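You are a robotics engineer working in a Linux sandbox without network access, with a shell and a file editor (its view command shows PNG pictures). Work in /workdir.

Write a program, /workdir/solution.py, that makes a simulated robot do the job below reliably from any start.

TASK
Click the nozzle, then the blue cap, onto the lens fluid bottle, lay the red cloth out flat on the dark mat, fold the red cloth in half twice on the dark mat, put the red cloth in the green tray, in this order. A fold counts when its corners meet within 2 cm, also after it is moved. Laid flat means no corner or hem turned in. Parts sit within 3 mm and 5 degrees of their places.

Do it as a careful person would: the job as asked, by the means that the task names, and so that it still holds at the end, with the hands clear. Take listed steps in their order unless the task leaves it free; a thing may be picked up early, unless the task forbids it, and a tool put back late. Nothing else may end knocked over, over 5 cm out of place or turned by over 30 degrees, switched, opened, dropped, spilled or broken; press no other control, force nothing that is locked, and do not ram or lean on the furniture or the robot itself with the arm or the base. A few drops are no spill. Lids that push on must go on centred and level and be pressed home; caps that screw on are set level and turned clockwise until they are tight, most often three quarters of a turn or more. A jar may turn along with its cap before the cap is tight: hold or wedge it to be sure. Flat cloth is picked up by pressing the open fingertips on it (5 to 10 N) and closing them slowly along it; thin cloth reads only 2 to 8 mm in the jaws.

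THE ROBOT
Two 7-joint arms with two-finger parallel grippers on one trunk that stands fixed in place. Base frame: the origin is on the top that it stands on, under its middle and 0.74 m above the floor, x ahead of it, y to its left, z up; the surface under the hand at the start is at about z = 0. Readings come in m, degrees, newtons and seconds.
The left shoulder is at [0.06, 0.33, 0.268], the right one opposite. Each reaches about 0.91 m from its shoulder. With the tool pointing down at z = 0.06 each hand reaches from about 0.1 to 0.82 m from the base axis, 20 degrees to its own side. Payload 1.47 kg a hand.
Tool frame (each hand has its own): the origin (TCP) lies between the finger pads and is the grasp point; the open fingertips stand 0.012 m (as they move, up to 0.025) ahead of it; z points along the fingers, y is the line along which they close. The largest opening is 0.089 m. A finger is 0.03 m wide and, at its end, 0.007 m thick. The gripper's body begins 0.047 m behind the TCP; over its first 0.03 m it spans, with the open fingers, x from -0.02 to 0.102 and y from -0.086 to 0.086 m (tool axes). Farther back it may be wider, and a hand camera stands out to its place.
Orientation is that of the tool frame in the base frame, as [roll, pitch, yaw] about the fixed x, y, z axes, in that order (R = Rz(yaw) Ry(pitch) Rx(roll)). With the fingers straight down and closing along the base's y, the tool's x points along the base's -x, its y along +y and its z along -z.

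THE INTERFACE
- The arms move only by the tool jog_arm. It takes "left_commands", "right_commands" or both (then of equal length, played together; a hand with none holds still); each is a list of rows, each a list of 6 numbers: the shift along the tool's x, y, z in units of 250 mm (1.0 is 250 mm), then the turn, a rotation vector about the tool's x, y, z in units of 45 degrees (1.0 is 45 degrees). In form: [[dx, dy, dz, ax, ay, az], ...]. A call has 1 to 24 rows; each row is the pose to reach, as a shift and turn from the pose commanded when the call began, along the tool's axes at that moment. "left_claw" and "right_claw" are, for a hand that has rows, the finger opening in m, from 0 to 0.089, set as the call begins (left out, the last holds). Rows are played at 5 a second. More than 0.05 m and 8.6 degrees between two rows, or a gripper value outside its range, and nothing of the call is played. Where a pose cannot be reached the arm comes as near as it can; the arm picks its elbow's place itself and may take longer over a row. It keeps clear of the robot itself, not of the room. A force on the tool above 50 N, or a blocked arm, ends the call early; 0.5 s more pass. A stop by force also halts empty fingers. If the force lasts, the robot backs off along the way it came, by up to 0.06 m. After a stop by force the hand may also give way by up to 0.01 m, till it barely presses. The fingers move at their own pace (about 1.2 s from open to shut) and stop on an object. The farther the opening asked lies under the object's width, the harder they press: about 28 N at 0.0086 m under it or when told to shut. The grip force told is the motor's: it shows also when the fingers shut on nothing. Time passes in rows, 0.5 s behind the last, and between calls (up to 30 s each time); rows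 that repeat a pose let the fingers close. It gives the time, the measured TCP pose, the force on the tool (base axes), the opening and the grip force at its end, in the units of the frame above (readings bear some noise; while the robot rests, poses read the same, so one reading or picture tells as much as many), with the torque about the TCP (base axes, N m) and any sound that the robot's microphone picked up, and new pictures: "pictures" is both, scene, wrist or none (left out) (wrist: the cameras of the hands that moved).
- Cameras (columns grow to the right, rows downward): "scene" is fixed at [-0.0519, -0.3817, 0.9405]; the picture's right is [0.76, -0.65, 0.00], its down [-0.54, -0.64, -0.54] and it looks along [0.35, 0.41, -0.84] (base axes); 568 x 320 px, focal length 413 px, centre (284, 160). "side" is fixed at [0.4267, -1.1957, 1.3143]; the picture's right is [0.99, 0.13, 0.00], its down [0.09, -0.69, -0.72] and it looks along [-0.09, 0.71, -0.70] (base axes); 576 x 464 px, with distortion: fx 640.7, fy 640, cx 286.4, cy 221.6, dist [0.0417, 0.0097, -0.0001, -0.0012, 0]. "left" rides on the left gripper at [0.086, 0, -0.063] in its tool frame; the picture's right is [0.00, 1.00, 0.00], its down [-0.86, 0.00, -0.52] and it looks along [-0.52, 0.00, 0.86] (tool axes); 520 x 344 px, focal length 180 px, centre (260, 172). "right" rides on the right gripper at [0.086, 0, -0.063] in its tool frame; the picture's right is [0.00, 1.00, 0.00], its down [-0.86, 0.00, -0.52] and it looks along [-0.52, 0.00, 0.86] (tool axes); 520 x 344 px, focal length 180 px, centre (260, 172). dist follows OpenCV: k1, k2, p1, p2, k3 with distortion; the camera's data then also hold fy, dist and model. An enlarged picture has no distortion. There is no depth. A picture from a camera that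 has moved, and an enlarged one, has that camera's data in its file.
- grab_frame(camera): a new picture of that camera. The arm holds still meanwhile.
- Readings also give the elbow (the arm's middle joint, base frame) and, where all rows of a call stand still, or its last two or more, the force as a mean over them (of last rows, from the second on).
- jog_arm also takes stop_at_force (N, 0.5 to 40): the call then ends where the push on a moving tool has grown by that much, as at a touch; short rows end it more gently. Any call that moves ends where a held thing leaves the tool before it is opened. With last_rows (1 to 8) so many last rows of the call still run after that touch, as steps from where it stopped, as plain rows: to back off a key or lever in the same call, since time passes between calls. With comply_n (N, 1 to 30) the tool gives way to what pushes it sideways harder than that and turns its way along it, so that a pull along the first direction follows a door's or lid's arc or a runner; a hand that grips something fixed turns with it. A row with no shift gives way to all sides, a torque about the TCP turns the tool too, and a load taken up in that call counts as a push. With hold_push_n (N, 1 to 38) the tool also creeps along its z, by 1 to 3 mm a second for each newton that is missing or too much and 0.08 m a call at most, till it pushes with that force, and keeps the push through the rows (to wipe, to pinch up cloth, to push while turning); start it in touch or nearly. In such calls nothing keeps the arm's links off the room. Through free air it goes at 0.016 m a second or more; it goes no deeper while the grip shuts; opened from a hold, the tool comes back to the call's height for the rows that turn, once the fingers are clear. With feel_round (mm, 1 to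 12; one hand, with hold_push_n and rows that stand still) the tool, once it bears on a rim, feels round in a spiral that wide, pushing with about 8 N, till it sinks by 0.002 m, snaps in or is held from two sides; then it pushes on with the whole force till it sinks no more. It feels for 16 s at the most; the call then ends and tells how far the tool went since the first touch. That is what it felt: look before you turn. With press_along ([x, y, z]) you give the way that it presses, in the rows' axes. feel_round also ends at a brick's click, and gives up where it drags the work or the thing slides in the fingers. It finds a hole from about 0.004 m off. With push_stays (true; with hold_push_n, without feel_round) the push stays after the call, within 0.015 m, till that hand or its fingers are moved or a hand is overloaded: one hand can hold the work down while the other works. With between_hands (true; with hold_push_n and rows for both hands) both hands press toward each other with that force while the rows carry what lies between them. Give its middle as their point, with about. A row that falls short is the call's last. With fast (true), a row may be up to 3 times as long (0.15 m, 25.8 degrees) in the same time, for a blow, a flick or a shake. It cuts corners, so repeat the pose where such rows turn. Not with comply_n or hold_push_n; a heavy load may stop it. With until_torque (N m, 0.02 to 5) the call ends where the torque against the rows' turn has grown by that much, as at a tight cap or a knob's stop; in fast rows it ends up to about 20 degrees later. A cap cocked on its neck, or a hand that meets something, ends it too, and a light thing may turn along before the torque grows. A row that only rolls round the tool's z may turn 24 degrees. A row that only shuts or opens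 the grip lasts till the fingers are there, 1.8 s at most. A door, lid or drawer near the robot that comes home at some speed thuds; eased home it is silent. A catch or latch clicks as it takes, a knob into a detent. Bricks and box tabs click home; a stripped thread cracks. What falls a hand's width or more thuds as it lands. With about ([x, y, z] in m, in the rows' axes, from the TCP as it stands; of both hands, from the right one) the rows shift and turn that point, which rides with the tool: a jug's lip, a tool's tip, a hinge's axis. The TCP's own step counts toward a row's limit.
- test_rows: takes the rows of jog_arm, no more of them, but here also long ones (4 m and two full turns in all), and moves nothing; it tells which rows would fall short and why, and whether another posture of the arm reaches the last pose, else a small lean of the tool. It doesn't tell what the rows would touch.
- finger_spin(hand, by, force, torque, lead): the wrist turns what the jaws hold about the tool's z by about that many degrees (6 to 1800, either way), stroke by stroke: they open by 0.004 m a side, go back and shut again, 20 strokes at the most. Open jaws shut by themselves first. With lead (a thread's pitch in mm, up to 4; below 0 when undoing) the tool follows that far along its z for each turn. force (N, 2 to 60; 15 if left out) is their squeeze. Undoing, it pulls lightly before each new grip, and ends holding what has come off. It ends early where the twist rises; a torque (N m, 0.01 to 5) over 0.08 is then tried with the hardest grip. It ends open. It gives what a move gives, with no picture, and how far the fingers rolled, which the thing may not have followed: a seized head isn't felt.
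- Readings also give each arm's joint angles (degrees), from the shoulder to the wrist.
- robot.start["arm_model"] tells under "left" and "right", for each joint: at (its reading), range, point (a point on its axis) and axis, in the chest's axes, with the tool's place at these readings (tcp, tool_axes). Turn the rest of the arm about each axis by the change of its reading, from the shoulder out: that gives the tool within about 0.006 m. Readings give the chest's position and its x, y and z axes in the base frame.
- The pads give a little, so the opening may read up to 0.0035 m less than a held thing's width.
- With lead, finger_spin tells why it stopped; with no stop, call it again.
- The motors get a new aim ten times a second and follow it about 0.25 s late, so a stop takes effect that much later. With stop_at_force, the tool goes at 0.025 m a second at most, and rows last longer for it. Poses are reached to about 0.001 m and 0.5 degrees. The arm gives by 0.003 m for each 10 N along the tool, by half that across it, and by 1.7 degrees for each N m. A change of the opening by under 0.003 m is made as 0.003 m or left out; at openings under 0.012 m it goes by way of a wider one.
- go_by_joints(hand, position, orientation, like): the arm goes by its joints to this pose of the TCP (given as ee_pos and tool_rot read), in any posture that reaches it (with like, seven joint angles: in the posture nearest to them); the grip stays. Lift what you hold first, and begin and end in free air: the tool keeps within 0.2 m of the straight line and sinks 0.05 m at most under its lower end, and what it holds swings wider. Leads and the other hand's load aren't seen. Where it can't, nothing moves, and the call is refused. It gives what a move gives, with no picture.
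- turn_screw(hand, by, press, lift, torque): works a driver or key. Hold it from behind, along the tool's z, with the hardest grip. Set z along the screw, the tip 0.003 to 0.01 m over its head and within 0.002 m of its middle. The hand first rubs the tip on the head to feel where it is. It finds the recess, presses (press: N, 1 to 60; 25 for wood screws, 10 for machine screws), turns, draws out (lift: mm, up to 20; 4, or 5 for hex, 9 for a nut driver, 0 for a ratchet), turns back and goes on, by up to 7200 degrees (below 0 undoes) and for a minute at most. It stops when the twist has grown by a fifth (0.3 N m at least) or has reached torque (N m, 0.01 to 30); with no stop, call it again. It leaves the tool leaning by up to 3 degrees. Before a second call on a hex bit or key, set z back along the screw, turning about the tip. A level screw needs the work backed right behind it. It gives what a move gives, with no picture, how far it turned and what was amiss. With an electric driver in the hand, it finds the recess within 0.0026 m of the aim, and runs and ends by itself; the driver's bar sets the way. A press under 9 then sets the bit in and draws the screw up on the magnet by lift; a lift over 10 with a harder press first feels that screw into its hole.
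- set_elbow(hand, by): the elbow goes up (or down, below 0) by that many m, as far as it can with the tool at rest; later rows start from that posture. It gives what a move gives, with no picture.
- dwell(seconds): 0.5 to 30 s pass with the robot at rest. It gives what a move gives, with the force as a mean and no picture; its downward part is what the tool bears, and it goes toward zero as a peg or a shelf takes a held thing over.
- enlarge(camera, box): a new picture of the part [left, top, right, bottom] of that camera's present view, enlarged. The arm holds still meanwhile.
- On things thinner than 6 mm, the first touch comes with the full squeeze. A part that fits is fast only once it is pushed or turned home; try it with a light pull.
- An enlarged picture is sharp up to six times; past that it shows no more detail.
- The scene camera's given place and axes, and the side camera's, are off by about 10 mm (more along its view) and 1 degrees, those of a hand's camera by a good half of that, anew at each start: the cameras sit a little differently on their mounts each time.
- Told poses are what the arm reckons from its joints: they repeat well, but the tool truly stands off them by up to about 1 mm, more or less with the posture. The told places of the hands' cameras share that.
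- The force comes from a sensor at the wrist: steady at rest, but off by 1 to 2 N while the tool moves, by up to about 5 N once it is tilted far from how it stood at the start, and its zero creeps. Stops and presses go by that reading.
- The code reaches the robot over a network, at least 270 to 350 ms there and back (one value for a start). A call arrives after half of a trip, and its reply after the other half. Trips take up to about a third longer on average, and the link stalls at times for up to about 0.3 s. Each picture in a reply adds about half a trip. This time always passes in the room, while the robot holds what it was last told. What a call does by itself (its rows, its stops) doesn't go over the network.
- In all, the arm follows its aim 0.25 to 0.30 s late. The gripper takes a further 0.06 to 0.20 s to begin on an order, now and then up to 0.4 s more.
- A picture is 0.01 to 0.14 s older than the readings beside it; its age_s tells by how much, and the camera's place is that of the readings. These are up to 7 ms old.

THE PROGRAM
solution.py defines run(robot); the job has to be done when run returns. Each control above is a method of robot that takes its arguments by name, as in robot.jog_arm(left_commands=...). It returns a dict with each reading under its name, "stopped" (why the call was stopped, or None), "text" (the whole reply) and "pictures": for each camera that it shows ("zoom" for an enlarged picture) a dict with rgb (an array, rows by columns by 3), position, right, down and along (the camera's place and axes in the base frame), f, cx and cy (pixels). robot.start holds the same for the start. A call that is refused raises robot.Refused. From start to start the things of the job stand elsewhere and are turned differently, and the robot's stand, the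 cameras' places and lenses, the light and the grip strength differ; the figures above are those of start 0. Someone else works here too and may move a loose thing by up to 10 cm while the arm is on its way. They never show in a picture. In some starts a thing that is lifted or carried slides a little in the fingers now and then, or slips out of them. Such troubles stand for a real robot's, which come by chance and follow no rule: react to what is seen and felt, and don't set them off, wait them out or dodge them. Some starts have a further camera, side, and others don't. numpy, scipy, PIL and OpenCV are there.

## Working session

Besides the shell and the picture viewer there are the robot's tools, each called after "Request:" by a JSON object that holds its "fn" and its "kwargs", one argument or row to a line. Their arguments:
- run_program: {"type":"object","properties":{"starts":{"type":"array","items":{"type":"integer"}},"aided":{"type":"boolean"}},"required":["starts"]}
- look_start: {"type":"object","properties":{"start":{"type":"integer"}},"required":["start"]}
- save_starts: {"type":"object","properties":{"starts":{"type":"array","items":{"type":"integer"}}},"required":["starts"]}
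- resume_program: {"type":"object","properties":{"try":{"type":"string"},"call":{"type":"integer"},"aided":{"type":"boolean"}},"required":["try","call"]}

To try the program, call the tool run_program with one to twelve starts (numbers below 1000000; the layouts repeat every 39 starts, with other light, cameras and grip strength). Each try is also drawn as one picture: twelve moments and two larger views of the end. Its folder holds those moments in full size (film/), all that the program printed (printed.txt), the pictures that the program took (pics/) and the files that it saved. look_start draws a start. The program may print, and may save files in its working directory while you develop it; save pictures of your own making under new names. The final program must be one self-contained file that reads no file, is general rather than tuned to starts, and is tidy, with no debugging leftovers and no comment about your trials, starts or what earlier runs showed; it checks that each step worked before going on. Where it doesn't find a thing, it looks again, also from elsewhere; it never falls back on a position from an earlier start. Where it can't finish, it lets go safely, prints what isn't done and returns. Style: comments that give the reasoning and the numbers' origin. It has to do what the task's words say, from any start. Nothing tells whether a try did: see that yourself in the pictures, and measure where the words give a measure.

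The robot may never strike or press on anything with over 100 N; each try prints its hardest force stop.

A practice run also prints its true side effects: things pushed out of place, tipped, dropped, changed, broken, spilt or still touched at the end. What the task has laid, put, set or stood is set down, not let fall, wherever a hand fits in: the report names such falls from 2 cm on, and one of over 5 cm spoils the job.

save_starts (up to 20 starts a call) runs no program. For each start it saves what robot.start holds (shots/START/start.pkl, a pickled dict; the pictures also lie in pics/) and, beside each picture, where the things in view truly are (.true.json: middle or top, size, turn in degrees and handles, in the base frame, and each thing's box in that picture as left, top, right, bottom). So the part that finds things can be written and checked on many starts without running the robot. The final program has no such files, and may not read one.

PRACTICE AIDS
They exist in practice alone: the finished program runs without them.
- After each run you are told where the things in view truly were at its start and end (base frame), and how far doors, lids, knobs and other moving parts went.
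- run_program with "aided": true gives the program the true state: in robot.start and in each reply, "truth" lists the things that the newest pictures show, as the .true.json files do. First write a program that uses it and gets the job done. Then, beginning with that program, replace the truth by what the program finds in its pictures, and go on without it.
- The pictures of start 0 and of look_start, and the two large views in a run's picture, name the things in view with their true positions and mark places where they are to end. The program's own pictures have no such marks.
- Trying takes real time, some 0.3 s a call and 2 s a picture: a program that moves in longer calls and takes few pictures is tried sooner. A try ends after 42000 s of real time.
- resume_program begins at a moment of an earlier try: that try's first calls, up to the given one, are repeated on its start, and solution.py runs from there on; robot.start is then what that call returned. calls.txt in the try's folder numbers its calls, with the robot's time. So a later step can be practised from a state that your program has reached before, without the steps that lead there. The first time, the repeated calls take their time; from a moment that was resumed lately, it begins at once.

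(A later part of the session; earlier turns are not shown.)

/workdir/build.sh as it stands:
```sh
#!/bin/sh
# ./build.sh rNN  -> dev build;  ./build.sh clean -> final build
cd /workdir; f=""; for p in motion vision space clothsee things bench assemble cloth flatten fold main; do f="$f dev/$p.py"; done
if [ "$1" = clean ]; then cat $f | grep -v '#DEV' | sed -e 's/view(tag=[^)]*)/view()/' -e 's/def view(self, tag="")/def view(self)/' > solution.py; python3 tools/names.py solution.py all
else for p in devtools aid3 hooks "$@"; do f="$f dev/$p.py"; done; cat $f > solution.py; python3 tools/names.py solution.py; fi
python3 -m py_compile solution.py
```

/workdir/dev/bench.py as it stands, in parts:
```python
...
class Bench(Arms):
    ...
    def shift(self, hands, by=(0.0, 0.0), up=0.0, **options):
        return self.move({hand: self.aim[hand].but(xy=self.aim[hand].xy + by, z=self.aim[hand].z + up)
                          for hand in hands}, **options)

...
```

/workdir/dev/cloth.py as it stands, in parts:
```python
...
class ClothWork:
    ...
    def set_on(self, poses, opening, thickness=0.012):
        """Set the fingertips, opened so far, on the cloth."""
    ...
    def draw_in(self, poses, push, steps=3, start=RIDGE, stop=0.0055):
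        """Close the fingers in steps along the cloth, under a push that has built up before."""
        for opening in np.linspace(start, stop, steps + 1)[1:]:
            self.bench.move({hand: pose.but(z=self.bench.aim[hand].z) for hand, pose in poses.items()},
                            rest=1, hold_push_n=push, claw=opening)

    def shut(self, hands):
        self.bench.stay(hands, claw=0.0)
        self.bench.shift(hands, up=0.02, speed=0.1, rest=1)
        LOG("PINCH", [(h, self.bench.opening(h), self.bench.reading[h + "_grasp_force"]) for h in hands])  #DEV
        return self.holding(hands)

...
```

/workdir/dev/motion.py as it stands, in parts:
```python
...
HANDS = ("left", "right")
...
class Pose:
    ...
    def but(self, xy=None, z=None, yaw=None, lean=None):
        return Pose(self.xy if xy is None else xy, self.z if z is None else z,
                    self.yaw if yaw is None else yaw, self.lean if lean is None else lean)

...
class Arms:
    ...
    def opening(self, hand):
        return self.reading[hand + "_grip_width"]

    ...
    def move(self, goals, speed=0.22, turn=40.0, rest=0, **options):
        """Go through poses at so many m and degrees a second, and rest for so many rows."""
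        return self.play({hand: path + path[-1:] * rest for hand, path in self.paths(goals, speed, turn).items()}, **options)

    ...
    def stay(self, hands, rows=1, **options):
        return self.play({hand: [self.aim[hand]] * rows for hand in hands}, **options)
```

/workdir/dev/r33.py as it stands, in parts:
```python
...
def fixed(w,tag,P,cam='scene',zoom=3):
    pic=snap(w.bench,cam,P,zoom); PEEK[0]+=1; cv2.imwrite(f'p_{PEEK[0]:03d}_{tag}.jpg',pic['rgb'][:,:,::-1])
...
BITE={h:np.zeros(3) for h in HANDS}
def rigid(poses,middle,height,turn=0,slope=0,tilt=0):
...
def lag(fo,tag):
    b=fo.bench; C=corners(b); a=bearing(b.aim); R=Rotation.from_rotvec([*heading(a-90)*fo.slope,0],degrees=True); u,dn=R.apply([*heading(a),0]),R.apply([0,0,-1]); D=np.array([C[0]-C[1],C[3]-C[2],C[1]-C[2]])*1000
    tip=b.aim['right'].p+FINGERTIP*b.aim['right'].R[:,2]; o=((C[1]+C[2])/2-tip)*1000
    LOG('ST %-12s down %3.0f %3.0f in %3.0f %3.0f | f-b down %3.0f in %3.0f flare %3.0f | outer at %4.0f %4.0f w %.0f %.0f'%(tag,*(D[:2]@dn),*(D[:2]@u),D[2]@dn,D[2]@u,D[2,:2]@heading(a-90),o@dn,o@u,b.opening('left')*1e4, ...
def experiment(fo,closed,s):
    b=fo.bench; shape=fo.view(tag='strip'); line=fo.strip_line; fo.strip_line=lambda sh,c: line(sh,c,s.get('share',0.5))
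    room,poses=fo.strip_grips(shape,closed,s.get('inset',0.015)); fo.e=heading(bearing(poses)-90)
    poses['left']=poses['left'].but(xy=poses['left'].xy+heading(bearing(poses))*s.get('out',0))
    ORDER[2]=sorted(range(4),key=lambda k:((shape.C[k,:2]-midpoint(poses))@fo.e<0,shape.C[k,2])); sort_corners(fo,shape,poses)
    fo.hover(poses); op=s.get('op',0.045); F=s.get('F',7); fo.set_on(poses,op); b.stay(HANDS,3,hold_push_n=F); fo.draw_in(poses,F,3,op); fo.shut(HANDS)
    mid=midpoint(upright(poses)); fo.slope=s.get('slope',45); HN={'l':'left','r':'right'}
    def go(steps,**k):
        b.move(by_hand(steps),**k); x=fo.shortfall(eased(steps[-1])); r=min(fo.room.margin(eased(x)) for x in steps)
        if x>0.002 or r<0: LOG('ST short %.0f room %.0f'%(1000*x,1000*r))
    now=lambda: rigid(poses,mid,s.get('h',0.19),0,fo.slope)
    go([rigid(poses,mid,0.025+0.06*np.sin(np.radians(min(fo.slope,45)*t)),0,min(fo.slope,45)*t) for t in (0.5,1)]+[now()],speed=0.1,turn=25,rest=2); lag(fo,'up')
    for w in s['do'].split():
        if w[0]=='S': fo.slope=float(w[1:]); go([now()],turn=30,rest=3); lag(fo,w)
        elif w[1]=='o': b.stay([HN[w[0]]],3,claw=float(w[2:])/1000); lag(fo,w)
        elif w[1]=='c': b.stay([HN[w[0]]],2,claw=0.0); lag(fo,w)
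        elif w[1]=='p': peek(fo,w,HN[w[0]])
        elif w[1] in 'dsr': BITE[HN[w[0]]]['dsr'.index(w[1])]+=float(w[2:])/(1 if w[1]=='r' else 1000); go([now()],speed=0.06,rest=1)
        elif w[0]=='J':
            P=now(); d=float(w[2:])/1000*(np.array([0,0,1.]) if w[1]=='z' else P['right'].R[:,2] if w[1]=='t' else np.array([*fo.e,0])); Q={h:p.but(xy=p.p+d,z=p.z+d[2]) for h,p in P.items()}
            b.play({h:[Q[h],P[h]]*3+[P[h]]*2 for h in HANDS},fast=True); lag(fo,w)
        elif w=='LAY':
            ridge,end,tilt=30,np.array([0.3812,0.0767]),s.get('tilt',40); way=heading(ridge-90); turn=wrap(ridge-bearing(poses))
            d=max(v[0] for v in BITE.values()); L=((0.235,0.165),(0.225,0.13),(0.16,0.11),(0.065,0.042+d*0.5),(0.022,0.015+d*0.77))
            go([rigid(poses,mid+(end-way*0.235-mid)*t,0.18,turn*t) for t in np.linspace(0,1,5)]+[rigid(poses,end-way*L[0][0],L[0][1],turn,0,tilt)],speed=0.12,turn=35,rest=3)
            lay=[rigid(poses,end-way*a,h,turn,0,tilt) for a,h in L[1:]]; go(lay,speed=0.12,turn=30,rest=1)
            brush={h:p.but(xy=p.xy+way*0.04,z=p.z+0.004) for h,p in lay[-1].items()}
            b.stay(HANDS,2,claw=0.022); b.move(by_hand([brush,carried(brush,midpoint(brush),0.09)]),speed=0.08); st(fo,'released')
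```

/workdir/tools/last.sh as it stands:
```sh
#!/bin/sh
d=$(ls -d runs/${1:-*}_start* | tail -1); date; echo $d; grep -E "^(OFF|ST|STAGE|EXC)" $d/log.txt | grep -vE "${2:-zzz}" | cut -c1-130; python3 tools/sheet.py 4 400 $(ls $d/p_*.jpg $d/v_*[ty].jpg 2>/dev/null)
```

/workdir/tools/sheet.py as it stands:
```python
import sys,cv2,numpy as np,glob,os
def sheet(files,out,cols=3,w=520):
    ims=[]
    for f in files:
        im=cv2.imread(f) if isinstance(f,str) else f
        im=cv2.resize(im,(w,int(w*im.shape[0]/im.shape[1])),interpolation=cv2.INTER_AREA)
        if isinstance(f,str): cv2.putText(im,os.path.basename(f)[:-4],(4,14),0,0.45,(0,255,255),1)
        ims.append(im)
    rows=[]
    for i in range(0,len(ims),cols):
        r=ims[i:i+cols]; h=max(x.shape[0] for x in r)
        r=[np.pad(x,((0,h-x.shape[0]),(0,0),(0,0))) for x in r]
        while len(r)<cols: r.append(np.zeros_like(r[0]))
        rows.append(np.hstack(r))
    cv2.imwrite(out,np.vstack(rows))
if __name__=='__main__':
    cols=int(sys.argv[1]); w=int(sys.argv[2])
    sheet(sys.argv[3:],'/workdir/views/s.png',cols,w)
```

Request:
{"fn": "resume_program", "kwargs": {
  "try": "051_start10",
  "call": 119,
  "aided": true
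}}

```text
start 10: the program ran to its end; ended at 328 s after 59 calls; force stops 0; side effects: none; picture: runs/069_start10/film.png
truly, at the start (base frame, m): lens fluid bottle middle [0.244, -0.098, 0.037], turned -67.0 degrees; white dropper nozzle middle [0.056, -0.167, 0.014], turned -65.0 degrees; blue dropper cap middle [0.172, -0.03, 0.01], turned 47.0 degrees; red cloth middle [0.238, -0.243, 0.017], its own corners [[0.153, -0.178, 0.005], [0.189, -0.248, 0.001], [0.229, -0.37, 0.001], [0.372, -0.255, 0.001]], 31% lying open; dark mat top [0.355, 0.23, 0.0], turned 90.0 degrees; cloth tray top [0.526, -0.136, 0.004], turned -94.0 degrees; pegged wooden platter middle [0.255, -0.57, 0.019], turned -90.0 degrees; iron carousel foot middle [0.265, -0.825, 0.042], turned -90.0 degrees; red spindle knob middle [0.07, -0.665, 0.01], turned 90.0 degrees; grey lens cup middle [0.07, -0.755, 0.011], turned 90.0 degrees; brass collar middle [0.07, -0.585, 0.004], turned 90.0 degrees; green tray middle [0.526, -0.136, 0.011], turned -94.0 degrees; nylon glide ring middle [0.07, -0.495, 0.006], turned 90.0 degrees; yellow-taped lens middle [0.265, -0.99, 0.024], turned -70.0 degrees; blue-taped lens middle [0.165, -0.99, 0.029], turned -80.0 degrees
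truly, at the end (base frame, m): lens fluid bottle middle [0.244, -0.098, 0.037], turned -67.0 degrees; white dropper nozzle middle [0.056, -0.167, 0.014], turned -65.0 degrees; blue dropper cap middle [0.172, -0.03, 0.01], turned 47.0 degrees; red cloth middle [0.402, 0.154, 0.019], its own corners [[0.342, 0.158, 0.001], [0.323, 0.194, 0.005], [0.315, 0.196, 0.017], [0.341, 0.152, 0.001]], 15% lying open; dark mat top [0.355, 0.23, 0.0], turned 90.0 degrees; cloth tray top [0.526, -0.136, 0.004], turned -94.0 degrees; green tray middle [0.526, -0.136, 0.011], turned -94.0 degrees
slope=50,do='S80 rp S55 ro45 rd20 Jz30 rc S80 ro12 Jt30 rp rc S0 lo30 ld12 ls12 lp lc S55 ro45 rp rc'
t327
```

```bash
cd /workdir && tools/last.sh "*" "short 0"
```

```text
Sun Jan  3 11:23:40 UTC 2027
runs/069_start10
OFF before 2 e [150, 143, -147, -142] u [-71, -74, -72, -71]
ST up           down  17  17 in   5  10 | f-b down   3 in   1 flare  42 | outer at  119  -21 w 23 19
ST S80          down   5  -4 in  -6   1 | f-b down -17 in  -3 flare  21 | outer at   82  -44 w 23 19
ST S55          down  16  14 in   5   6 | f-b down  -0 in  -5 flare  43 | outer at  111  -28 w 23 19
ST ro45         down  14  10 in   4   4 | f-b down  -2 in  -5 flare  36 | outer at  114  -27 w 23 445
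ST Jz30         down  14   8 in   2   3 | f-b down  -2 in  -4 flare  28 | outer at   96  -25 w 23 445
ST rc           down  14   8 in   3   5 | f-b down  -5 in  -5 flare  27 | outer at  101  -20 w 23 27
ST short 11 room 8
ST S80          down   6  -5 in  -5   2 | f-b down -17 in  -3 flare  14 | outer at   83  -42 w 23 27
ST ro12         down   5  -8 in  -5  -1 | f-b down -21 in  -6 flare  14 | outer at   76  -44 w 23 122
ST Jt30         down   6 -10 in  -5  -3 | f-b down -25 in  -6 flare  18 | outer at   91  -45 w 23 122
ST rc           down   6  -7 in  -4  -0 | f-b down -21 in  -6 flare  17 | outer at   98  -43 w 23 19
ST S0           down  10  13 in   5  14 | f-b down   4 in   5 flare  25 | outer at  133   18 w 23 19
ST lo30         down  13  15 in  -3  12 | f-b down   6 in  15 flare  27 | outer at  133  -25 w 296 19
ST lc           down  14  14 in  -3  12 | f-b down   5 in  15 flare  26 | outer at  134  -24 w 0 19
ST S55          down   0  10 in -17  -5 | f-b down  13 in   6 flare  32 | outer at   69  -90 w 0 19
ST ro45         down   4  11 in   3  -7 | f-b down   5 in -16 flare  51 | outer at   65 -101 w 0 452
ST rc           down   4  11 in   3  -7 | f-b down   5 in -16 flare  51 | outer at   65 -101 w 0 0
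```

View /workdir/views/s.png

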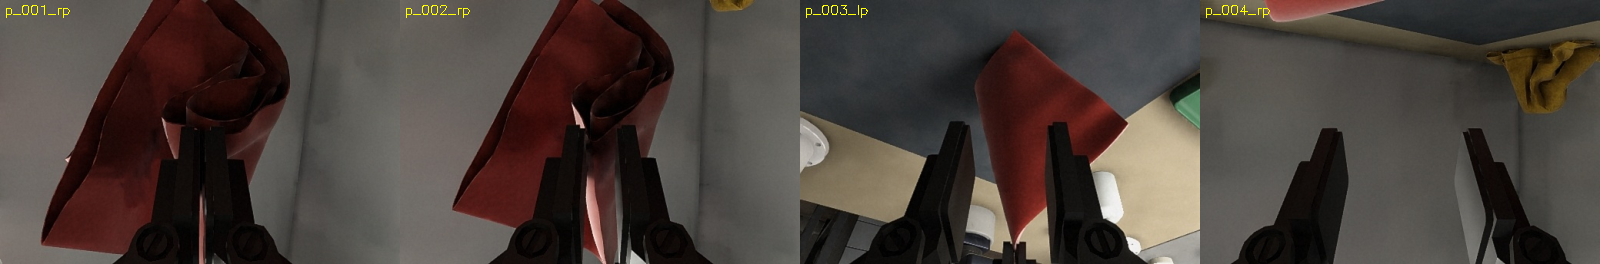

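```bash
cd /workdir && python3 - <<'E'
s=open('dev/r33.py').read()
s=s.replace("fo.set_on(poses,op); b.stay(HANDS,3,hold_push_n=F); fo.draw_in(poses,F,3,op); fo.shut(HANDS)","""G=poses
    if s.get('alone'): G={'left':poses['left']}; BITE['right'][0]=-0.04; b.move({'right':poses['right'].but(z=0.08),'left':poses['left'].but(z=0.05)})
    fo.set_on(G,op); b.stay(G,3,hold_push_n=F); fo.draw_in(G,F,3,op); fo.shut(G)""")
s=s.replace("rigid(poses,mid,0.025+0.06*","rigid(poses,mid,(0.003 if s.get('alone') else 0.025)+0.06*").replace("lag(fo,'up')","lag(fo,'up')\n    if b.opening('left')<0.0006: return")
s=s.replace("        elif w=='LAY':","        elif w=='FX': fixed(fo,'fx',np.array([*mid,0.1]))\n        elif w=='LAY':")
open('dev/r33.py','w').write(s)
E
cat > queue.txt <<'E'
alone=1,slope=52,do='FX rd40 rp rd25 rp rc rp S0 LAY'
E
./build.sh r33 res2
```

```text
(no output)
```

Request:
{"fn": "resume_program", "kwargs": {
  "try": "051_start10",
  "call": 119,
  "aided": true
}}

```text
start 10: the program ran to its end; ended at 301 s after 37 calls; force stops 0; side effects: none; picture: runs/070_start10/film.png
truly, at the start (base frame, m): lens fluid bottle middle [0.244, -0.098, 0.037], turned -67.0 degrees; white dropper nozzle middle [0.056, -0.167, 0.014], turned -65.0 degrees; blue dropper cap middle [0.172, -0.03, 0.01], turned 47.0 degrees; red cloth middle [0.238, -0.243, 0.017], its own corners [[0.153, -0.178, 0.005], [0.189, -0.248, 0.001], [0.229, -0.37, 0.001], [0.372, -0.255, 0.001]], 31% lying open; dark mat top [0.355, 0.23, 0.0], turned 90.0 degrees; cloth tray top [0.526, -0.136, 0.004], turned -94.0 degrees; pegged wooden platter middle [0.255, -0.57, 0.019], turned -90.0 degrees; iron carousel foot middle [0.265, -0.825, 0.042], turned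 -90.0 degrees; red spindle knob middle [0.07, -0.665, 0.01], turned 90.0 degrees; grey lens cup middle [0.07, -0.755, 0.011], turned 90.0 degrees; brass collar middle [0.07, -0.585, 0.004], turned 90.0 degrees; green tray middle [0.526, -0.136, 0.011], turned -94.0 degrees; nylon glide ring middle [0.07, -0.495, 0.006], turned 90.0 degrees; yellow-taped lens middle [0.265, -0.99, 0.024], turned -70.0 degrees; blue-taped lens middle [0.165, -0.99, 0.029], turned -80.0 degrees
truly, at the end (base frame, m): lens fluid bottle middle [0.244, -0.098, 0.037], turned -67.0 degrees; white dropper nozzle middle [0.056, -0.167, 0.014], turned -65.0 degrees; blue dropper cap middle [0.172, -0.03, 0.01], turned 47.0 degrees; red cloth middle [0.338, 0.134, 0.002], its own corners [[0.242, 0.161, 0.002], [0.243, 0.15, 0.003], [0.241, 0.146, 0.006], [0.247, 0.152, 0.001]], 27% lying open; dark mat top [0.355, 0.23, 0.0], turned 90.0 degrees; cloth tray top [0.526, -0.136, 0.004], turned -94.0 degrees; green tray middle [0.526, -0.136, 0.011], turned -94.0 degrees
alone=1,slope=52,do='FX rd40 rp rd25 rp rc rp S0 LAY'
t300
```

```bash
cd /workdir && tools/last.sh "*" "short 0"
```

```text
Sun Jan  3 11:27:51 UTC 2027
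runs/070_start10
OFF before 2 e [150, 143, -147, -142] u [-72, -74, -73, -71]
ST up           down  12   8 in   2   4 | f-b down   8 in   8 flare  32 | outer at  155  -24 w 34 889
ST rc           down   9  10 in   1   5 | f-b down   8 in   9 flare  31 | outer at   94  -21 w 34 30
ST S0           down   9  11 in   1   6 | f-b down  11 in  10 flare  24 | outer at   94  -21 w 34 30
OFF released 2 e [-157, -147, -144, -146] u [-101, -100, -108, -105] z [2, 1, 6, 3] top 0.012 spread 16
```

View /workdir/views/s.png

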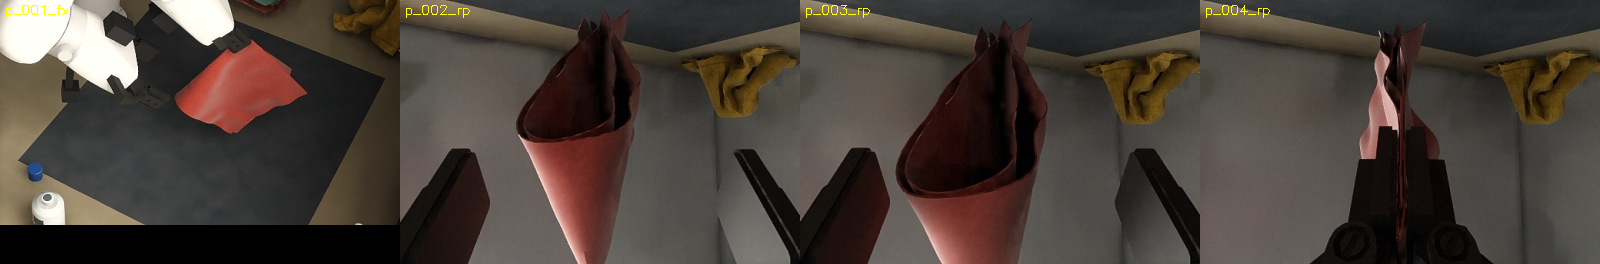

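```bash
cd /workdir
cat > queue.txt <<'E'
alone=1,slope=52,share=0.515,do='Jz30 Je30 rd65 rp rc S0 S52 ro60 rp rc S0 LAY'
E
```

```text
(no output)
```

Request:
{"fn": "resume_program", "kwargs": {
  "try": "051_start10",
  "call": 119,
  "aided": true
}}

```text
start 10: the program ran to its end; ended at 318 s after 44 calls; force stops 0; side effects: none; picture: runs/071_start10/film.png
truly, at the start (base frame, m): lens fluid bottle middle [0.244, -0.098, 0.037], turned -67.0 degrees; white dropper nozzle middle [0.056, -0.167, 0.014], turned -65.0 degrees; blue dropper cap middle [0.172, -0.03, 0.01], turned 47.0 degrees; red cloth middle [0.238, -0.243, 0.017], its own corners [[0.153, -0.178, 0.005], [0.189, -0.248, 0.001], [0.229, -0.37, 0.001], [0.372, -0.255, 0.001]], 31% lying open; dark mat top [0.355, 0.23, 0.0], turned 90.0 degrees; cloth tray top [0.526, -0.136, 0.004], turned -94.0 degrees; pegged wooden platter middle [0.255, -0.57, 0.019], turned -90.0 degrees; iron carousel foot middle [0.265, -0.825, 0.042], turned -90.0 degrees; red spindle knob middle [0.07, -0.665, 0.01], turned 90.0 degrees; grey lens cup middle [0.07, -0.755, 0.011], turned 90.0 degrees; brass collar middle [0.07, -0.585, 0.004], turned 90.0 degrees; green tray middle [0.526, -0.136, 0.011], turned -94.0 degrees; nylon glide ring middle [0.07, -0.495, 0.006], turned 90.0 degrees; yellow-taped lens middle [0.265, -0.99, 0.024], turned -70.0 degrees; blue-taped lens middle [0.165, -0.99, 0.029], turned -80.0 degrees
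truly, at the end (base frame, m): lens fluid bottle middle [0.244, -0.098, 0.037], turned -67.0 degrees; white dropper nozzle middle [0.056, -0.167, 0.014], turned -65.0 degrees; blue dropper cap middle [0.172, -0.03, 0.01], turned 47.0 degrees; red cloth middle [0.339, 0.134, 0.003], its own corners [[0.246, 0.175, 0.002], [0.241, 0.134, 0.001], [0.239, 0.13, 0.004], [0.251, 0.16, 0.001]], 29% lying open; dark mat top [0.355, 0.23, 0.0], turned 90.0 degrees; cloth tray top [0.526, -0.136, 0.004], turned -94.0 degrees; green tray middle [0.526, -0.136, 0.011], turned -94.0 degrees
alone=1,slope=52,share=0.515,do='Jz30 Je30 rd65 rp rc S0 S52 ro60 rp rc S0 LAY'
t317
```

```bash
cd /workdir && tools/last.sh "*" "short 0"; cat dev/space.py; sed -n '100,233p' dev/motion.py
```

```text
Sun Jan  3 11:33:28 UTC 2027
runs/071_start10
OFF before 2 e [155, 148, -143, -138] u [-71, -74, -72, -71]
ST up           down  12   6 in   2   1 | f-b down  15 in  16 flare  35 | outer at  154  -25 w 34 889
ST Jz30         down  13   7 in   3   1 | f-b down  15 in  16 flare  35 | outer at  154  -26 w 34 889
ST Je30         down  16   8 in   6   3 | f-b down  14 in  13 flare  33 | outer at  152  -27 w 34 889
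ST rc           down   9  10 in  -1   4 | f-b down  27 in  26 flare  24 | outer at   92  -22 w 34 118
ST S0           down  11   7 in   1   4 | f-b down  27 in  29 flare  24 | outer at   95  -19 w 34 122
ST S52          down  10   9 in   0   4 | f-b down  28 in  27 flare  25 | outer at   92  -22 w 34 122
ST ro60         down  13   7 in   4   2 | f-b down  18 in  17 flare  32 | outer at   89  -25 w 34 597
ST rc           down  13   8 in   3   3 | f-b down  24 in  24 flare  24 | outer at   89  -24 w 34 30
ST S0           down  13   8 in   3   3 | f-b down  28 in  29 flare  25 | outer at   93  -21 w 34 30
OFF released 2 e [-168, -153, -130, -133] u [-92, -93, -116, -112] z [2, 1, 4, 1] top 0.016 spread 46


def body(hand, pose):
    """Balls (x, y, z, radius) that cover the arm at this pose, with its elbow up.

    The hand's sizes are those told for the gripper and its camera; upper arm (0.298 m) and forearm
    (0.351 m) come from the arm model.
    """
    R, shoulder = pose.R, SHOULDER[hand]
    own = np.array([[0, 0, 0.005, 0.025], [0, 0.055, -0.055, 0.032], [0, -0.055, -0.055, 0.032],
                    [0.075, 0.025, -0.075, 0.035], [0.075, -0.025, -0.075, 0.035],
                    [0, 0, -0.09, 0.05], [0, 0, -0.14, 0.05], [0, 0, -0.19, 0.05], [0, 0, -0.25, 0.055]])
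    flange = pose.p - 0.247 * R[:, 2] - shoulder
    wrist = flange - 0.076 * unit(flange - R[:, 2] * (flange @ R[:, 2]))
    span = np.linalg.norm(wrist)
    along = (0.298 ** 2 - 0.351 ** 2 + span ** 2) / (2 * span)
    up = unit(np.array([0, 0, span ** 2]) - wrist * wrist[2])
    elbow = wrist / span * along + up * np.sqrt(max(0.298 ** 2 - along ** 2, 0))
    links = np.vstack([np.linspace(wrist, elbow, 7), np.linspace(elbow, 0 * elbow, 6)[1:]]) + shoulder
    # The links are 0.12 m thick, and the robot keeps 0.04 m more away from its shoulders.
    radii = np.r_[np.full(6, 0.06), np.linspace(0.06, 0.10, 6)]
    return np.vstack([np.c_[pose.p + own[:, :3] @ R.T, own[:, 3]], np.c_[links, radii]])


def gap(balls, others):
    between = np.linalg.norm(balls[:, None, :3] - others[None, :, :3], axis=2)
    return float((between - balls[:, None, 3] - others[None, :, 3]).min())


def post(xy, height, radius):
    return np.array([[xy[0], xy[1], z, radius] for z in np.arange(0, height + 0.001, radius)])


class Room:
    """What is known of the table: the mat, the tray and the places of the small things."""

    def __init__(self):
        self.mat = self.tray = None
        self.things = {}
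        self.ridge = 0.0022     # what a ridge of one layer of cloth reads in the jaws, until the first fold tells

    def rim(self):
        """Balls that cover the tray's rim."""
        corners = self.tray.corners()
        points = np.linspace(corners, np.roll(corners, 1, axis=0), 12).reshape(-1, 2)
        return np.c_[points, np.full((len(points), 2), TRAY_HEIGHT / 2)]

    def before_wall(self, balls):
        """A wall stands 10 cm behind the mat, and further right a window sill juts out to 6 cm."""
        free = np.where(balls[:, 1] - balls[:, 3] < self.mat.middle[1] - 0.1, 0.055, 0.085)
        return float((self.mat.middle[0] + self.mat.size[0] / 2 + free - balls[:, 0] - balls[:, 3]).min())

    def off_wall(self, hand, pose):
        """The pose, leant back about the fingertips as far as the arm's reach and the wall ask for."""
        for lean in range(0, 36, 3):
            leant = within_reach(hand, pose.but(lean=pose.lean + (lean, 0)))
            leant = leant.but(xy=pose.xy - FINGERTIP * (leant.R - pose.R)[:2, 2])
            if self.before_wall(body(hand, leant)) > 0.003:
                break
        return leant

    def arm_room(self, hand, pose):
        """How far, in m, an arm at this pose is from the ends of its joints, the wall and the robot's posts."""
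        own = body(hand, pose)
        return min(0.645 - stretch(hand, pose), stretch(hand, pose) - 0.138,
                   (168 - abs(pose.yaw - arm_azimuth(hand, pose.xy))) / 1000, self.before_wall(own),
                   gap(own[:9], np.vstack([post((0, 0), 0.3, 0.035), post(SHOULDER[hand], 0.27, 0.065)])))

    def margin(self, poses):
        """The least room, in m, that hands at work on the cloth have at these poses; below 0 they can't be there."""
        balls = {hand: body(hand, pose) for hand, pose in poses.items()}
        room = [gap(*balls.values())] if len(balls) == 2 else []
        for hand, pose in poses.items():
            room += [self.arm_room(hand, pose), arm_radius(hand, pose.xy) - 0.15,
                     gap(balls[hand], post(self.things["bottle"], 0.08, 0.026)) - 0.01]
            if pose.z < 0.055:
                room += [abs(self.tray.outside(pose.xy)) - 0.025, gap(balls[hand][1:9], self.rim())]
        return min(room)
def wrist_yaw(hand, xy, yaw, period=360.0):
    """The equal of this yaw that leaves the last joint nearest the middle of its range."""
    middle = arm_azimuth(hand, xy)
    return middle + wrap(yaw - middle, period)


def stretch(hand, pose):
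    """Distance from shoulder to wrist centre (arm model: 0.247 m up the tool, 0.076 m inward)."""
    along = pose.R[:, 2]
    flange = pose.p - 0.247 * along - SHOULDER[hand]
    return float(np.linalg.norm(flange - 0.076 * unit(flange - along * (flange @ along))))


def within_reach(hand, pose):
    """The pose, leant outward or inward as far as the arm needs.

    By the arm model the wrist can be 0.135 to 0.649 m from the shoulder; these limits leave some bend.
    """
    outward = heading(arm_azimuth(hand, pose.xy)) * (1 if stretch(hand, pose) > 0.4 else -1)
    for lean in range(0, 70, 2):
        leant = pose.but(lean=pose.lean + outward * lean)
        if 0.155 < stretch(hand, leant) < 0.62:
            break
    return leant


class Arms:
    """The robot's two arms, moved in base coordinates."""

    def __init__(self, robot):
        self.robot = robot
        self.reading = robot.start
        self.aim = {hand: self.measured(hand) for hand in HANDS}
        self.pushed = set()
        self.snaps = 0

    def note(self, reply):
        if "left_ee_pos" in reply:
            self.reading = reply
            self.snaps += reply["text"].count("snap")
        return reply

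    def measured(self, hand):
        p = np.array(self.reading[hand + "_ee_pos"], float)
        R = Rotation.from_euler("xyz", self.reading[hand + "_tool_rot"], degrees=True).as_matrix()
        # The last joint tells which turn the wrist is on; the two arms are mirror images.
        joint = self.reading[hand + "_joint angles"][6]
        return Pose.from_matrix(p, R, arm_azimuth(hand, p) + (joint if hand == "left" else -joint))

    def opening(self, hand):
        return self.reading[hand + "_grip_width"]

    def force(self, hand):
        return np.array(self.reading[hand + "_contact_force"], float)

    def rows(self, hand, poses):
        p, R = self.aim[hand].p, self.aim[hand].R
        return [[*map(float, R.T @ (pose.p - p) / 0.25),
                 *map(float, Rotation.from_matrix(R.T @ pose.R).as_rotvec(degrees=True) / 45)]
                for pose in poses]

    def play(self, paths, claw=None, **options):
        """Play equally long lists of poses, one a row. True if they were all reached."""
        first = 0
        while first < len(next(iter(paths.values()))):
            call = dict(options)
            for hand, path in paths.items():
                call[hand + "_commands"] = self.rows(hand, path[first:first + MAX_ROWS])
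                if claw is not None and first == 0:
                    call[hand + "_claw"] = float(claw)
            reply = self.note(self.robot.jog_arm(**call))
            cut = bool(reply["stopped"]) or "out of reach" in reply["text"]
            for hand, path in paths.items():
                # A held push leaves the commanded pose deeper than the tool, by an untold amount;
                # the two agree again once the tool has been moved into free air.
                last = path[first:first + MAX_ROWS][-1]
                if "hold_push_n" in options:
                    self.pushed.add(hand)
                    last = self.measured(hand)
                elif hand in self.pushed and last.z > self.aim[hand].z + 0.01:
                    self.pushed.remove(hand)
                    last = self.measured(hand)
                self.aim[hand] = self.measured(hand) if cut else last
            # The robot also tells of a lost thing when fingers merely come off one; the grips are checked afterwards.
            lost = re.search(r"row (\d+) [^:]*: the held thing left", reply["text"])
            if lost:
                rest = {hand: path[first + int(lost[1]) - 1:] for hand, path in paths.items()}
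                lead = self.paths({hand: path[0] for hand, path in rest.items()}, 0.15, 30)
                return self.play({hand: lead[hand] + rest[hand][1:] for hand in paths}, **options)
            if cut:
                return False
            first += MAX_ROWS
        return True

    def paths(self, goals, speed, turn):
        """Rows that go through poses (a pose or a list for each hand) in straight lines, the hands in step."""
        paths = {hand: [self.aim[hand]] for hand in goals}
        for leg in zip(*(goal if isinstance(goal, list) else [goal] for goal in goals.values())):
            starts = [path[-1] for path in paths.values()]
            seconds = max(max(dist(a.p, b.p) / speed, (abs(a.yaw - b.yaw) + dist(a.lean, b.lean)) / turn)
                          for a, b in zip(starts, leg))
            count = max(1, int(np.ceil(seconds / ROW_TIME)))
            for path, a, b in zip(paths.values(), starts, leg):
                path += [a.toward(b, step / count) for step in range(1, count + 1)]
        return {hand: path[1:] for hand, path in paths.items()}

    def move(self, goals, speed=0.22, turn=40.0, rest=0, **options):
        """Go through poses at so many m and degrees a second, and rest for so many rows."""
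        return self.play({hand: path + path[-1:] * rest for hand, path in self.paths(goals, speed, turn).items()}, **options)

    def can_go(self, goals):
        """Whether the robot, by its own reckoning, could go through these poses from here."""
        reply = self.robot.test_rows(**{hand + "_commands": self.rows(hand, path) for hand, path in goals.items()})
        LOG("TEST", reply["text"][:230])  #DEV
        return "would fall short" not in reply["text"]

    def swing(self, hand, pose):
        """Go through free air by the joints, to the posture with the elbow straight up.

        Left to themselves over many moves, the elbows wander outward until they meet a wall.
        """
        side = 1 if hand == "right" else -1
        bearing, radius = arm_azimuth(hand, pose.xy), arm_radius(hand, pose.xy)
        # Shoulder, elbow and wrist pitch need only be rough; these hold for a hand held high.
        like = [side * bearing, 170 * (radius - 0.47), 0, 195 - 190 * radius, 0, 75, side * (bearing - pose.yaw)]
        turn = Rotation.from_matrix(pose.R).as_euler("xyz", degrees=True)
        reply = self.note(self.robot.go_by_joints(hand=hand, position=pose.p.tolist(), orientation=turn.tolist(),
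                                                  like=[float(angle) for angle in like]))
        self.aim[hand] = self.measured(hand)
        self.pushed.discard(hand)
        return not reply["stopped"]

    def stay(self, hands, rows=1, **options):
        return self.play({hand: [self.aim[hand]] * rows for hand in hands}, **options)
```

View /workdir/views/s.png

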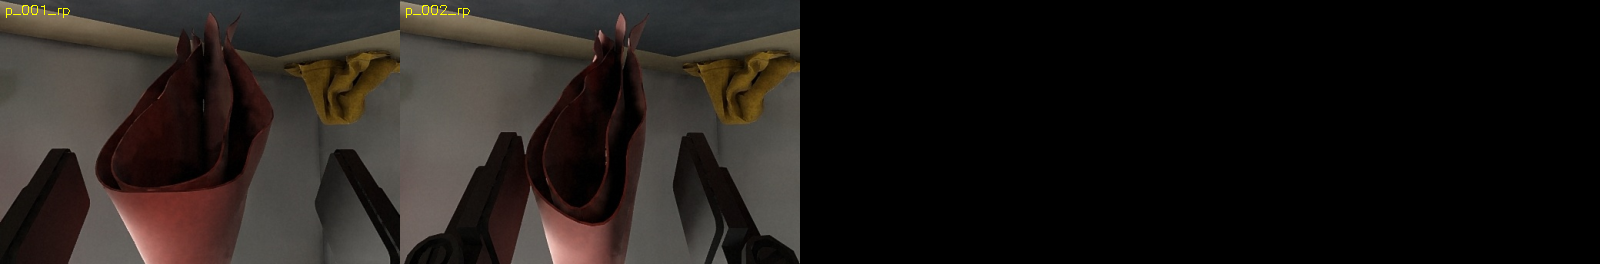

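```bash
cd /workdir
python3 - <<'E'
s=open('dev/r33.py').read()
s=s.replace("fo.set_on(G,op); b.stay(G,3,hold_push_n=F); fo.draw_in(G,F,3,op); fo.shut(G)","""fo.set_on(G,op)
    if s.get('seq'):
        for h in s['seq']: h={'l':'left','r':'right'}[h]; b.stay([h],3,hold_push_n=F); fo.draw_in({h:G[h]},F,3,op); b.stay([h],claw=0.0)
        b.shift(HANDS,up=0.02,speed=0.1,rest=1)
    else: b.stay(G,3,hold_push_n=F); fo.draw_in(G,F,3,op); fo.shut(G)""")
open('dev/r33.py','w').write(s)
E
cat > queue.txt <<'E'
seq='lr',slope=52,share=0.515,op=0.043,do='ro45 rd20 rp rc S0 LAY'
slope=52,share=0.485,op=0.043,do='ro45 rd20 rp rc S0 LAY'
E
./build.sh r33 res2; grep -h "^OFF before 2" runs/0[456]*/log.txt | awk '!s[$0]++' | python3 -c "
import sys,re,numpy as np
D=[]
for l in sys.stdin:
    e,u=[eval(x) for x in re.findall(r'\[.*?\]',l)]; D.append((u[0]-u[1],u[3]-u[2],e[0]-e[1],e[2]-e[3]))
D=np.array(D); D=D[np.abs(D).max(1)<20]; print(len(D)); print(np.percentile(D,[10,25,50,75,90],axis=0).round())"
```

```text
176
[[-4. -3. -4. -7.]
 [-2. -1. -2. -4.]
 [ 0.  1.  0.  0.]
 [ 2.  3.  4.  4.]
 [ 4.  8.  7.  8.]]
```

Request:
{"fn": "resume_program", "kwargs": {
  "try": "051_start10",
  "call": 119,
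  "aided": true
}}

```text
start 10: the program ran to its end; ended at 301 s after 37 calls; force stops 0; side effects: none; picture: runs/072_start10/film.png
truly, at the start (base frame, m): lens fluid bottle middle [0.244, -0.098, 0.037], turned -67.0 degrees; white dropper nozzle middle [0.056, -0.167, 0.014], turned -65.0 degrees; blue dropper cap middle [0.172, -0.03, 0.01], turned 47.0 degrees; red cloth middle [0.238, -0.243, 0.017], its own corners [[0.153, -0.178, 0.005], [0.189, -0.248, 0.001], [0.229, -0.37, 0.001], [0.372, -0.255, 0.001]], 31% lying open; dark mat top [0.355, 0.23, 0.0], turned 90.0 degrees; cloth tray top [0.526, -0.136, 0.004], turned -94.0 degrees; pegged wooden platter middle [0.255, -0.57, 0.019], turned -90.0 degrees; iron carousel foot middle [0.265, -0.825, 0.042], turned -90.0 degrees; red spindle knob middle [0.07, -0.665, 0.01], turned 90.0 degrees; grey lens cup middle [0.07, -0.755, 0.011], turned 90.0 degrees; brass collar middle [0.07, -0.585, 0.004], turned 90.0 degrees; green tray middle [0.526, -0.136, 0.011], turned -94.0 degrees; nylon glide ring middle [0.07, -0.495, 0.006], turned 90.0 degrees; yellow-taped lens middle [0.265, -0.99, 0.024], turned -70.0 degrees; blue-taped lens middle [0.165, -0.99, 0.029], turned -80.0 degrees
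truly, at the end (base frame, m): lens fluid bottle middle [0.244, -0.098, 0.037], turned -67.0 degrees; white dropper nozzle middle [0.056, -0.167, 0.014], turned -65.0 degrees; blue dropper cap middle [0.172, -0.03, 0.01], turned 47.0 degrees; red cloth middle [0.348, 0.157, 0.007], its own corners [[0.297, 0.213, 0.001], [0.276, 0.219, 0.001], [0.241, 0.154, 0.002], [0.255, 0.176, 0.001]], 31% lying open; dark mat top [0.355, 0.23, 0.0], turned 90.0 degrees; cloth tray top [0.526, -0.136, 0.004], turned -94.0 degrees; green tray middle [0.526, -0.136, 0.011], turned -94.0 degrees
seq='lr',slope=52,share=0.515,op=0.043,do='ro45 rd20 rp rc S0 LAY'
t300
```

Request:
{"fn": "resume_program", "kwargs": {
  "try": "051_start10",
  "call": 119,
  "aided": true
}}

```text
start 10: the program ran to its end; ended at 299 s after 32 calls; force stops 0; side effects: none; picture: runs/073_start10/film.png
truly, at the start (base frame, m): lens fluid bottle middle [0.244, -0.098, 0.037], turned -67.0 degrees; white dropper nozzle middle [0.056, -0.167, 0.014], turned -65.0 degrees; blue dropper cap middle [0.172, -0.03, 0.01], turned 47.0 degrees; red cloth middle [0.238, -0.243, 0.017], its own corners [[0.153, -0.178, 0.005], [0.189, -0.248, 0.001], [0.229, -0.37, 0.001], [0.372, -0.255, 0.001]], 31% lying open; dark mat top [0.355, 0.23, 0.0], turned 90.0 degrees; cloth tray top [0.526, -0.136, 0.004], turned -94.0 degrees; pegged wooden platter middle [0.255, -0.57, 0.019], turned -90.0 degrees; iron carousel foot middle [0.265, -0.825, 0.042], turned -90.0 degrees; red spindle knob middle [0.07, -0.665, 0.01], turned 90.0 degrees; grey lens cup middle [0.07, -0.755, 0.011], turned 90.0 degrees; brass collar middle [0.07, -0.585, 0.004], turned 90.0 degrees; green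 tray middle [0.526, -0.136, 0.011], turned -94.0 degrees; nylon glide ring middle [0.07, -0.495, 0.006], turned 90.0 degrees; yellow-taped lens middle [0.265, -0.99, 0.024], turned -70.0 degrees; blue-taped lens middle [0.165, -0.99, 0.029], turned -80.0 degrees
truly, at the end (base frame, m): lens fluid bottle middle [0.244, -0.098, 0.037], turned -67.0 degrees; white dropper nozzle middle [0.056, -0.167, 0.014], turned -65.0 degrees; blue dropper cap middle [0.172, -0.03, 0.01], turned 47.0 degrees; red cloth middle [0.341, 0.139, 0.003], its own corners [[0.244, 0.169, 0.002], [0.249, 0.171, 0.003], [0.245, 0.152, 0.008], [0.247, 0.155, 0.001]], 28% lying open; dark mat top [0.355, 0.23, 0.0], turned 90.0 degrees; cloth tray top [0.526, -0.136, 0.004], turned -94.0 degrees; green tray middle [0.526, -0.136, 0.011], turned -94.0 degrees
slope=52,share=0.485,op=0.043,do='ro45 rd20 rp rc S0 LAY'
t298
```

```bash
cd /workdir; grep -hE "^(ST|OFF|EXC|SPEC)" runs/07[23]_start10/log.txt | cut -c1-130; python3 tools/sheet.py 2 500 runs/07[23]_start10/p_*.jpg
```

```text
SPEC seq='lr',slope=52,share=0.515,op=0.043,do='ro45 rd20 rp rc S0 LAY'
OFF before 2 e [155, 148, -142, -138] u [-71, -73, -72, -71]
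ST up           down  13  15 in   3   7 | f-b down  15 in  12 flare  42 | outer at  113  -26 w 27 19
ST ro45         down  12  14 in   2   6 | f-b down  13 in  11 flare  35 | outer at  113  -26 w 27 452
ST rc           down  13  10 in   3   9 | f-b down  13 in  16 flare  21 | outer at   98  -22 w 27 99
ST S0           down  29  38 in  40  48 | f-b down  24 in  30 flare  33 | outer at  110   -7 w 27 99
OFF released 2 e [-186, -170, -155, -200] u [-26, -79, -101, -42] z [1, 1, 2, 1] top 0.029 spread 81
SPEC slope=52,share=0.485,op=0.043,do='ro45 rd20 rp rc S0 LAY'
OFF before 2 e [146, 139, -151, -147] u [-70, -73, -71, -70]
ST up           down  17  15 in   6  11 | f-b down   1 in   2 flare  36 | outer at  116  -22 w 23 19
ST ro45         down  12  20 in   2  13 | f-b down  11 in   7 flare  36 | outer at  114  -22 w 23 452
ST rc           down  11  21 in   3  14 | f-b down  10 in   6 flare  26 | outer at   97  -21 w 23 30
ST S0           down  13  21 in   4  13 | f-b down   9 in   4 flare  24 | outer at  100  -17 w 23 30
OFF released 2 e [-168, -154, -152, -167] u [-92, -95, -98, -86] z [2, 1, 8, 3] top 0.02 spread 20
```

View /workdir/views/s.png

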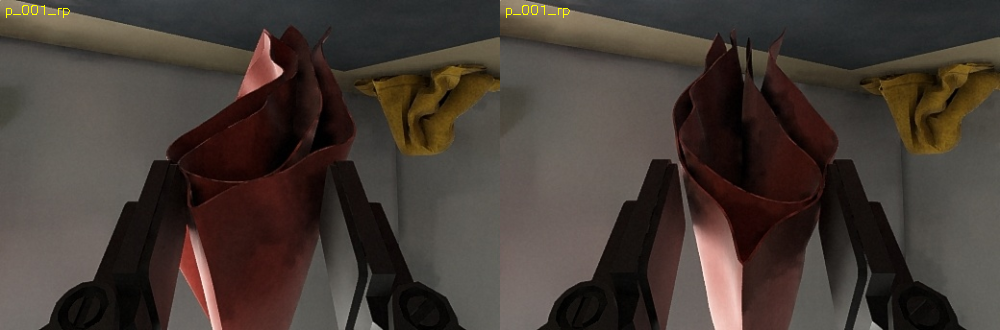

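```bash
cd /workdir
cat > queue.txt <<'E'
at=[(0.5,0.018,[dict(op=0.043,mid=0.027,pk=1)])]
E
./build.sh r29 res2
```

```text
(no output)
```

Request:
{"fn": "resume_program", "kwargs": {
  "try": "051_start10",
  "call": 119,
  "aided": true
}}

```text
start 10: the program ran to its end; ended at 282 s after 36 calls; force stops 0; side effects: none; picture: runs/074_start10/film.png
truly, at the start (base frame, m): lens fluid bottle middle [0.244, -0.098, 0.037], turned -67.0 degrees; white dropper nozzle middle [0.056, -0.167, 0.014], turned -65.0 degrees; blue dropper cap middle [0.172, -0.03, 0.01], turned 47.0 degrees; red cloth middle [0.238, -0.243, 0.017], its own corners [[0.153, -0.178, 0.005], [0.189, -0.248, 0.001], [0.229, -0.37, 0.001], [0.372, -0.255, 0.001]], 31% lying open; dark mat top [0.355, 0.23, 0.0], turned 90.0 degrees; cloth tray top [0.526, -0.136, 0.004], turned -94.0 degrees; pegged wooden platter middle [0.255, -0.57, 0.019], turned -90.0 degrees; iron carousel foot middle [0.265, -0.825, 0.042], turned -90.0 degrees; red spindle knob middle [0.07, -0.665, 0.01], turned 90.0 degrees; grey lens cup middle [0.07, -0.755, 0.011], turned 90.0 degrees; brass collar middle [0.07, -0.585, 0.004], turned 90.0 degrees; green tray middle [0.526, -0.136, 0.011], turned -94.0 degrees; nylon glide ring middle [0.07, -0.495, 0.006], turned 90.0 degrees; yellow-taped lens middle [0.265, -0.99, 0.024], turned -70.0 degrees; blue-taped lens middle [0.165, -0.99, 0.029], turned -80.0 degrees
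truly, at the end (base frame, m): lens fluid bottle middle [0.244, -0.098, 0.037], turned -67.0 degrees; white dropper nozzle middle [0.056, -0.167, 0.014], turned -65.0 degrees; blue dropper cap middle [0.172, -0.03, 0.01], turned 47.0 degrees; red cloth middle [0.369, 0.153, 0.002], its own corners [[0.409, 0.0, 0.001], [0.234, 0.222, 0.001], [0.231, 0.217, 0.004], [0.397, 0.006, 0.003]], 49% lying open; dark mat top [0.355, 0.23, 0.0], turned 90.0 degrees; cloth tray top [0.526, -0.136, 0.004], turned -94.0 degrees; green tray middle [0.526, -0.136, 0.011], turned -94.0 degrees; folded green t-shirt middle [0.255, 0.601, 0.03], turned -89.0 degrees; small yellow t-shirt middle [0.539, 0.62, 0.035], its own corners (two of the hem, then the upper outer ends) [[0.441, 0.598, 0.002], [0.531, 0.584, 0.001], [0.61, 0.549, 0.001], [0.504, 0.718, 0.001]], the middle of its top edge [0.636, 0.659, 0.008], 23% lying open; folded orange t-shirt middle [0.261, 0.606, 0.01], turned -91.0 degrees
at=[(0.5,0.018,[dict(op=0.043,mid=0.027,pk=1)])]
23/19 t280
```

```bash
cd /workdir && tools/last.sh "*" "short 0"; cat > tools/pk.py <<'E'
import cv2,numpy as np,sys
ims=[]
for f in sys.argv[1:]:
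    im=cv2.imread(f)[85:215,170:350]; im=(255*(im/255.)**0.6).astype(np.uint8); im=cv2.resize(im,None,fx=2.2,fy=2.2,interpolation=cv2.INTER_CUBIC); cv2.putText(im,f[5:8]+f.split('/')[-1][5:-4],(4,16),0,.55,(0,255,255),1); ims.append(im)
while len(ims)%4: ims.append(ims[0]*0)
cv2.imwrite('views/s.png',np.vstack([np.hstack(ims[k:k+4]) for k in range(0,len(ims),4)]))
E
python3 tools/pk.py $(ls -d runs/*_start* | tail -1)/p_*.jpg
```

```text
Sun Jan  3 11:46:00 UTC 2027
runs/074_start10
OFF before 2 e [150, 143, -147, -142] u [-70, -72, -70, -69]
ST room 0.011 flip -180
ST ---- 0.043 7 0.027 0.002
ST drawn  z26.7 F7 w 270 270 g1 inner 17 outer 15 [8, 7, 8, 9]
ST free   z28.3 F0 w 270 262 g0 inner 11 outer 12 [3, 3, 9, 8]
ST shut   z28.2 F0 w 23 19 g10 inner 16 outer 27 [7, 11, 16, 9]
ST up     z48.9 F-0 w 23 19 g10 inner 22 outer 35 [10, 16, 19, 12]
ST let    z49.3 F-0 w 304 300 g0 inner 10 outer 22 [4, 9, 13, 6]
```

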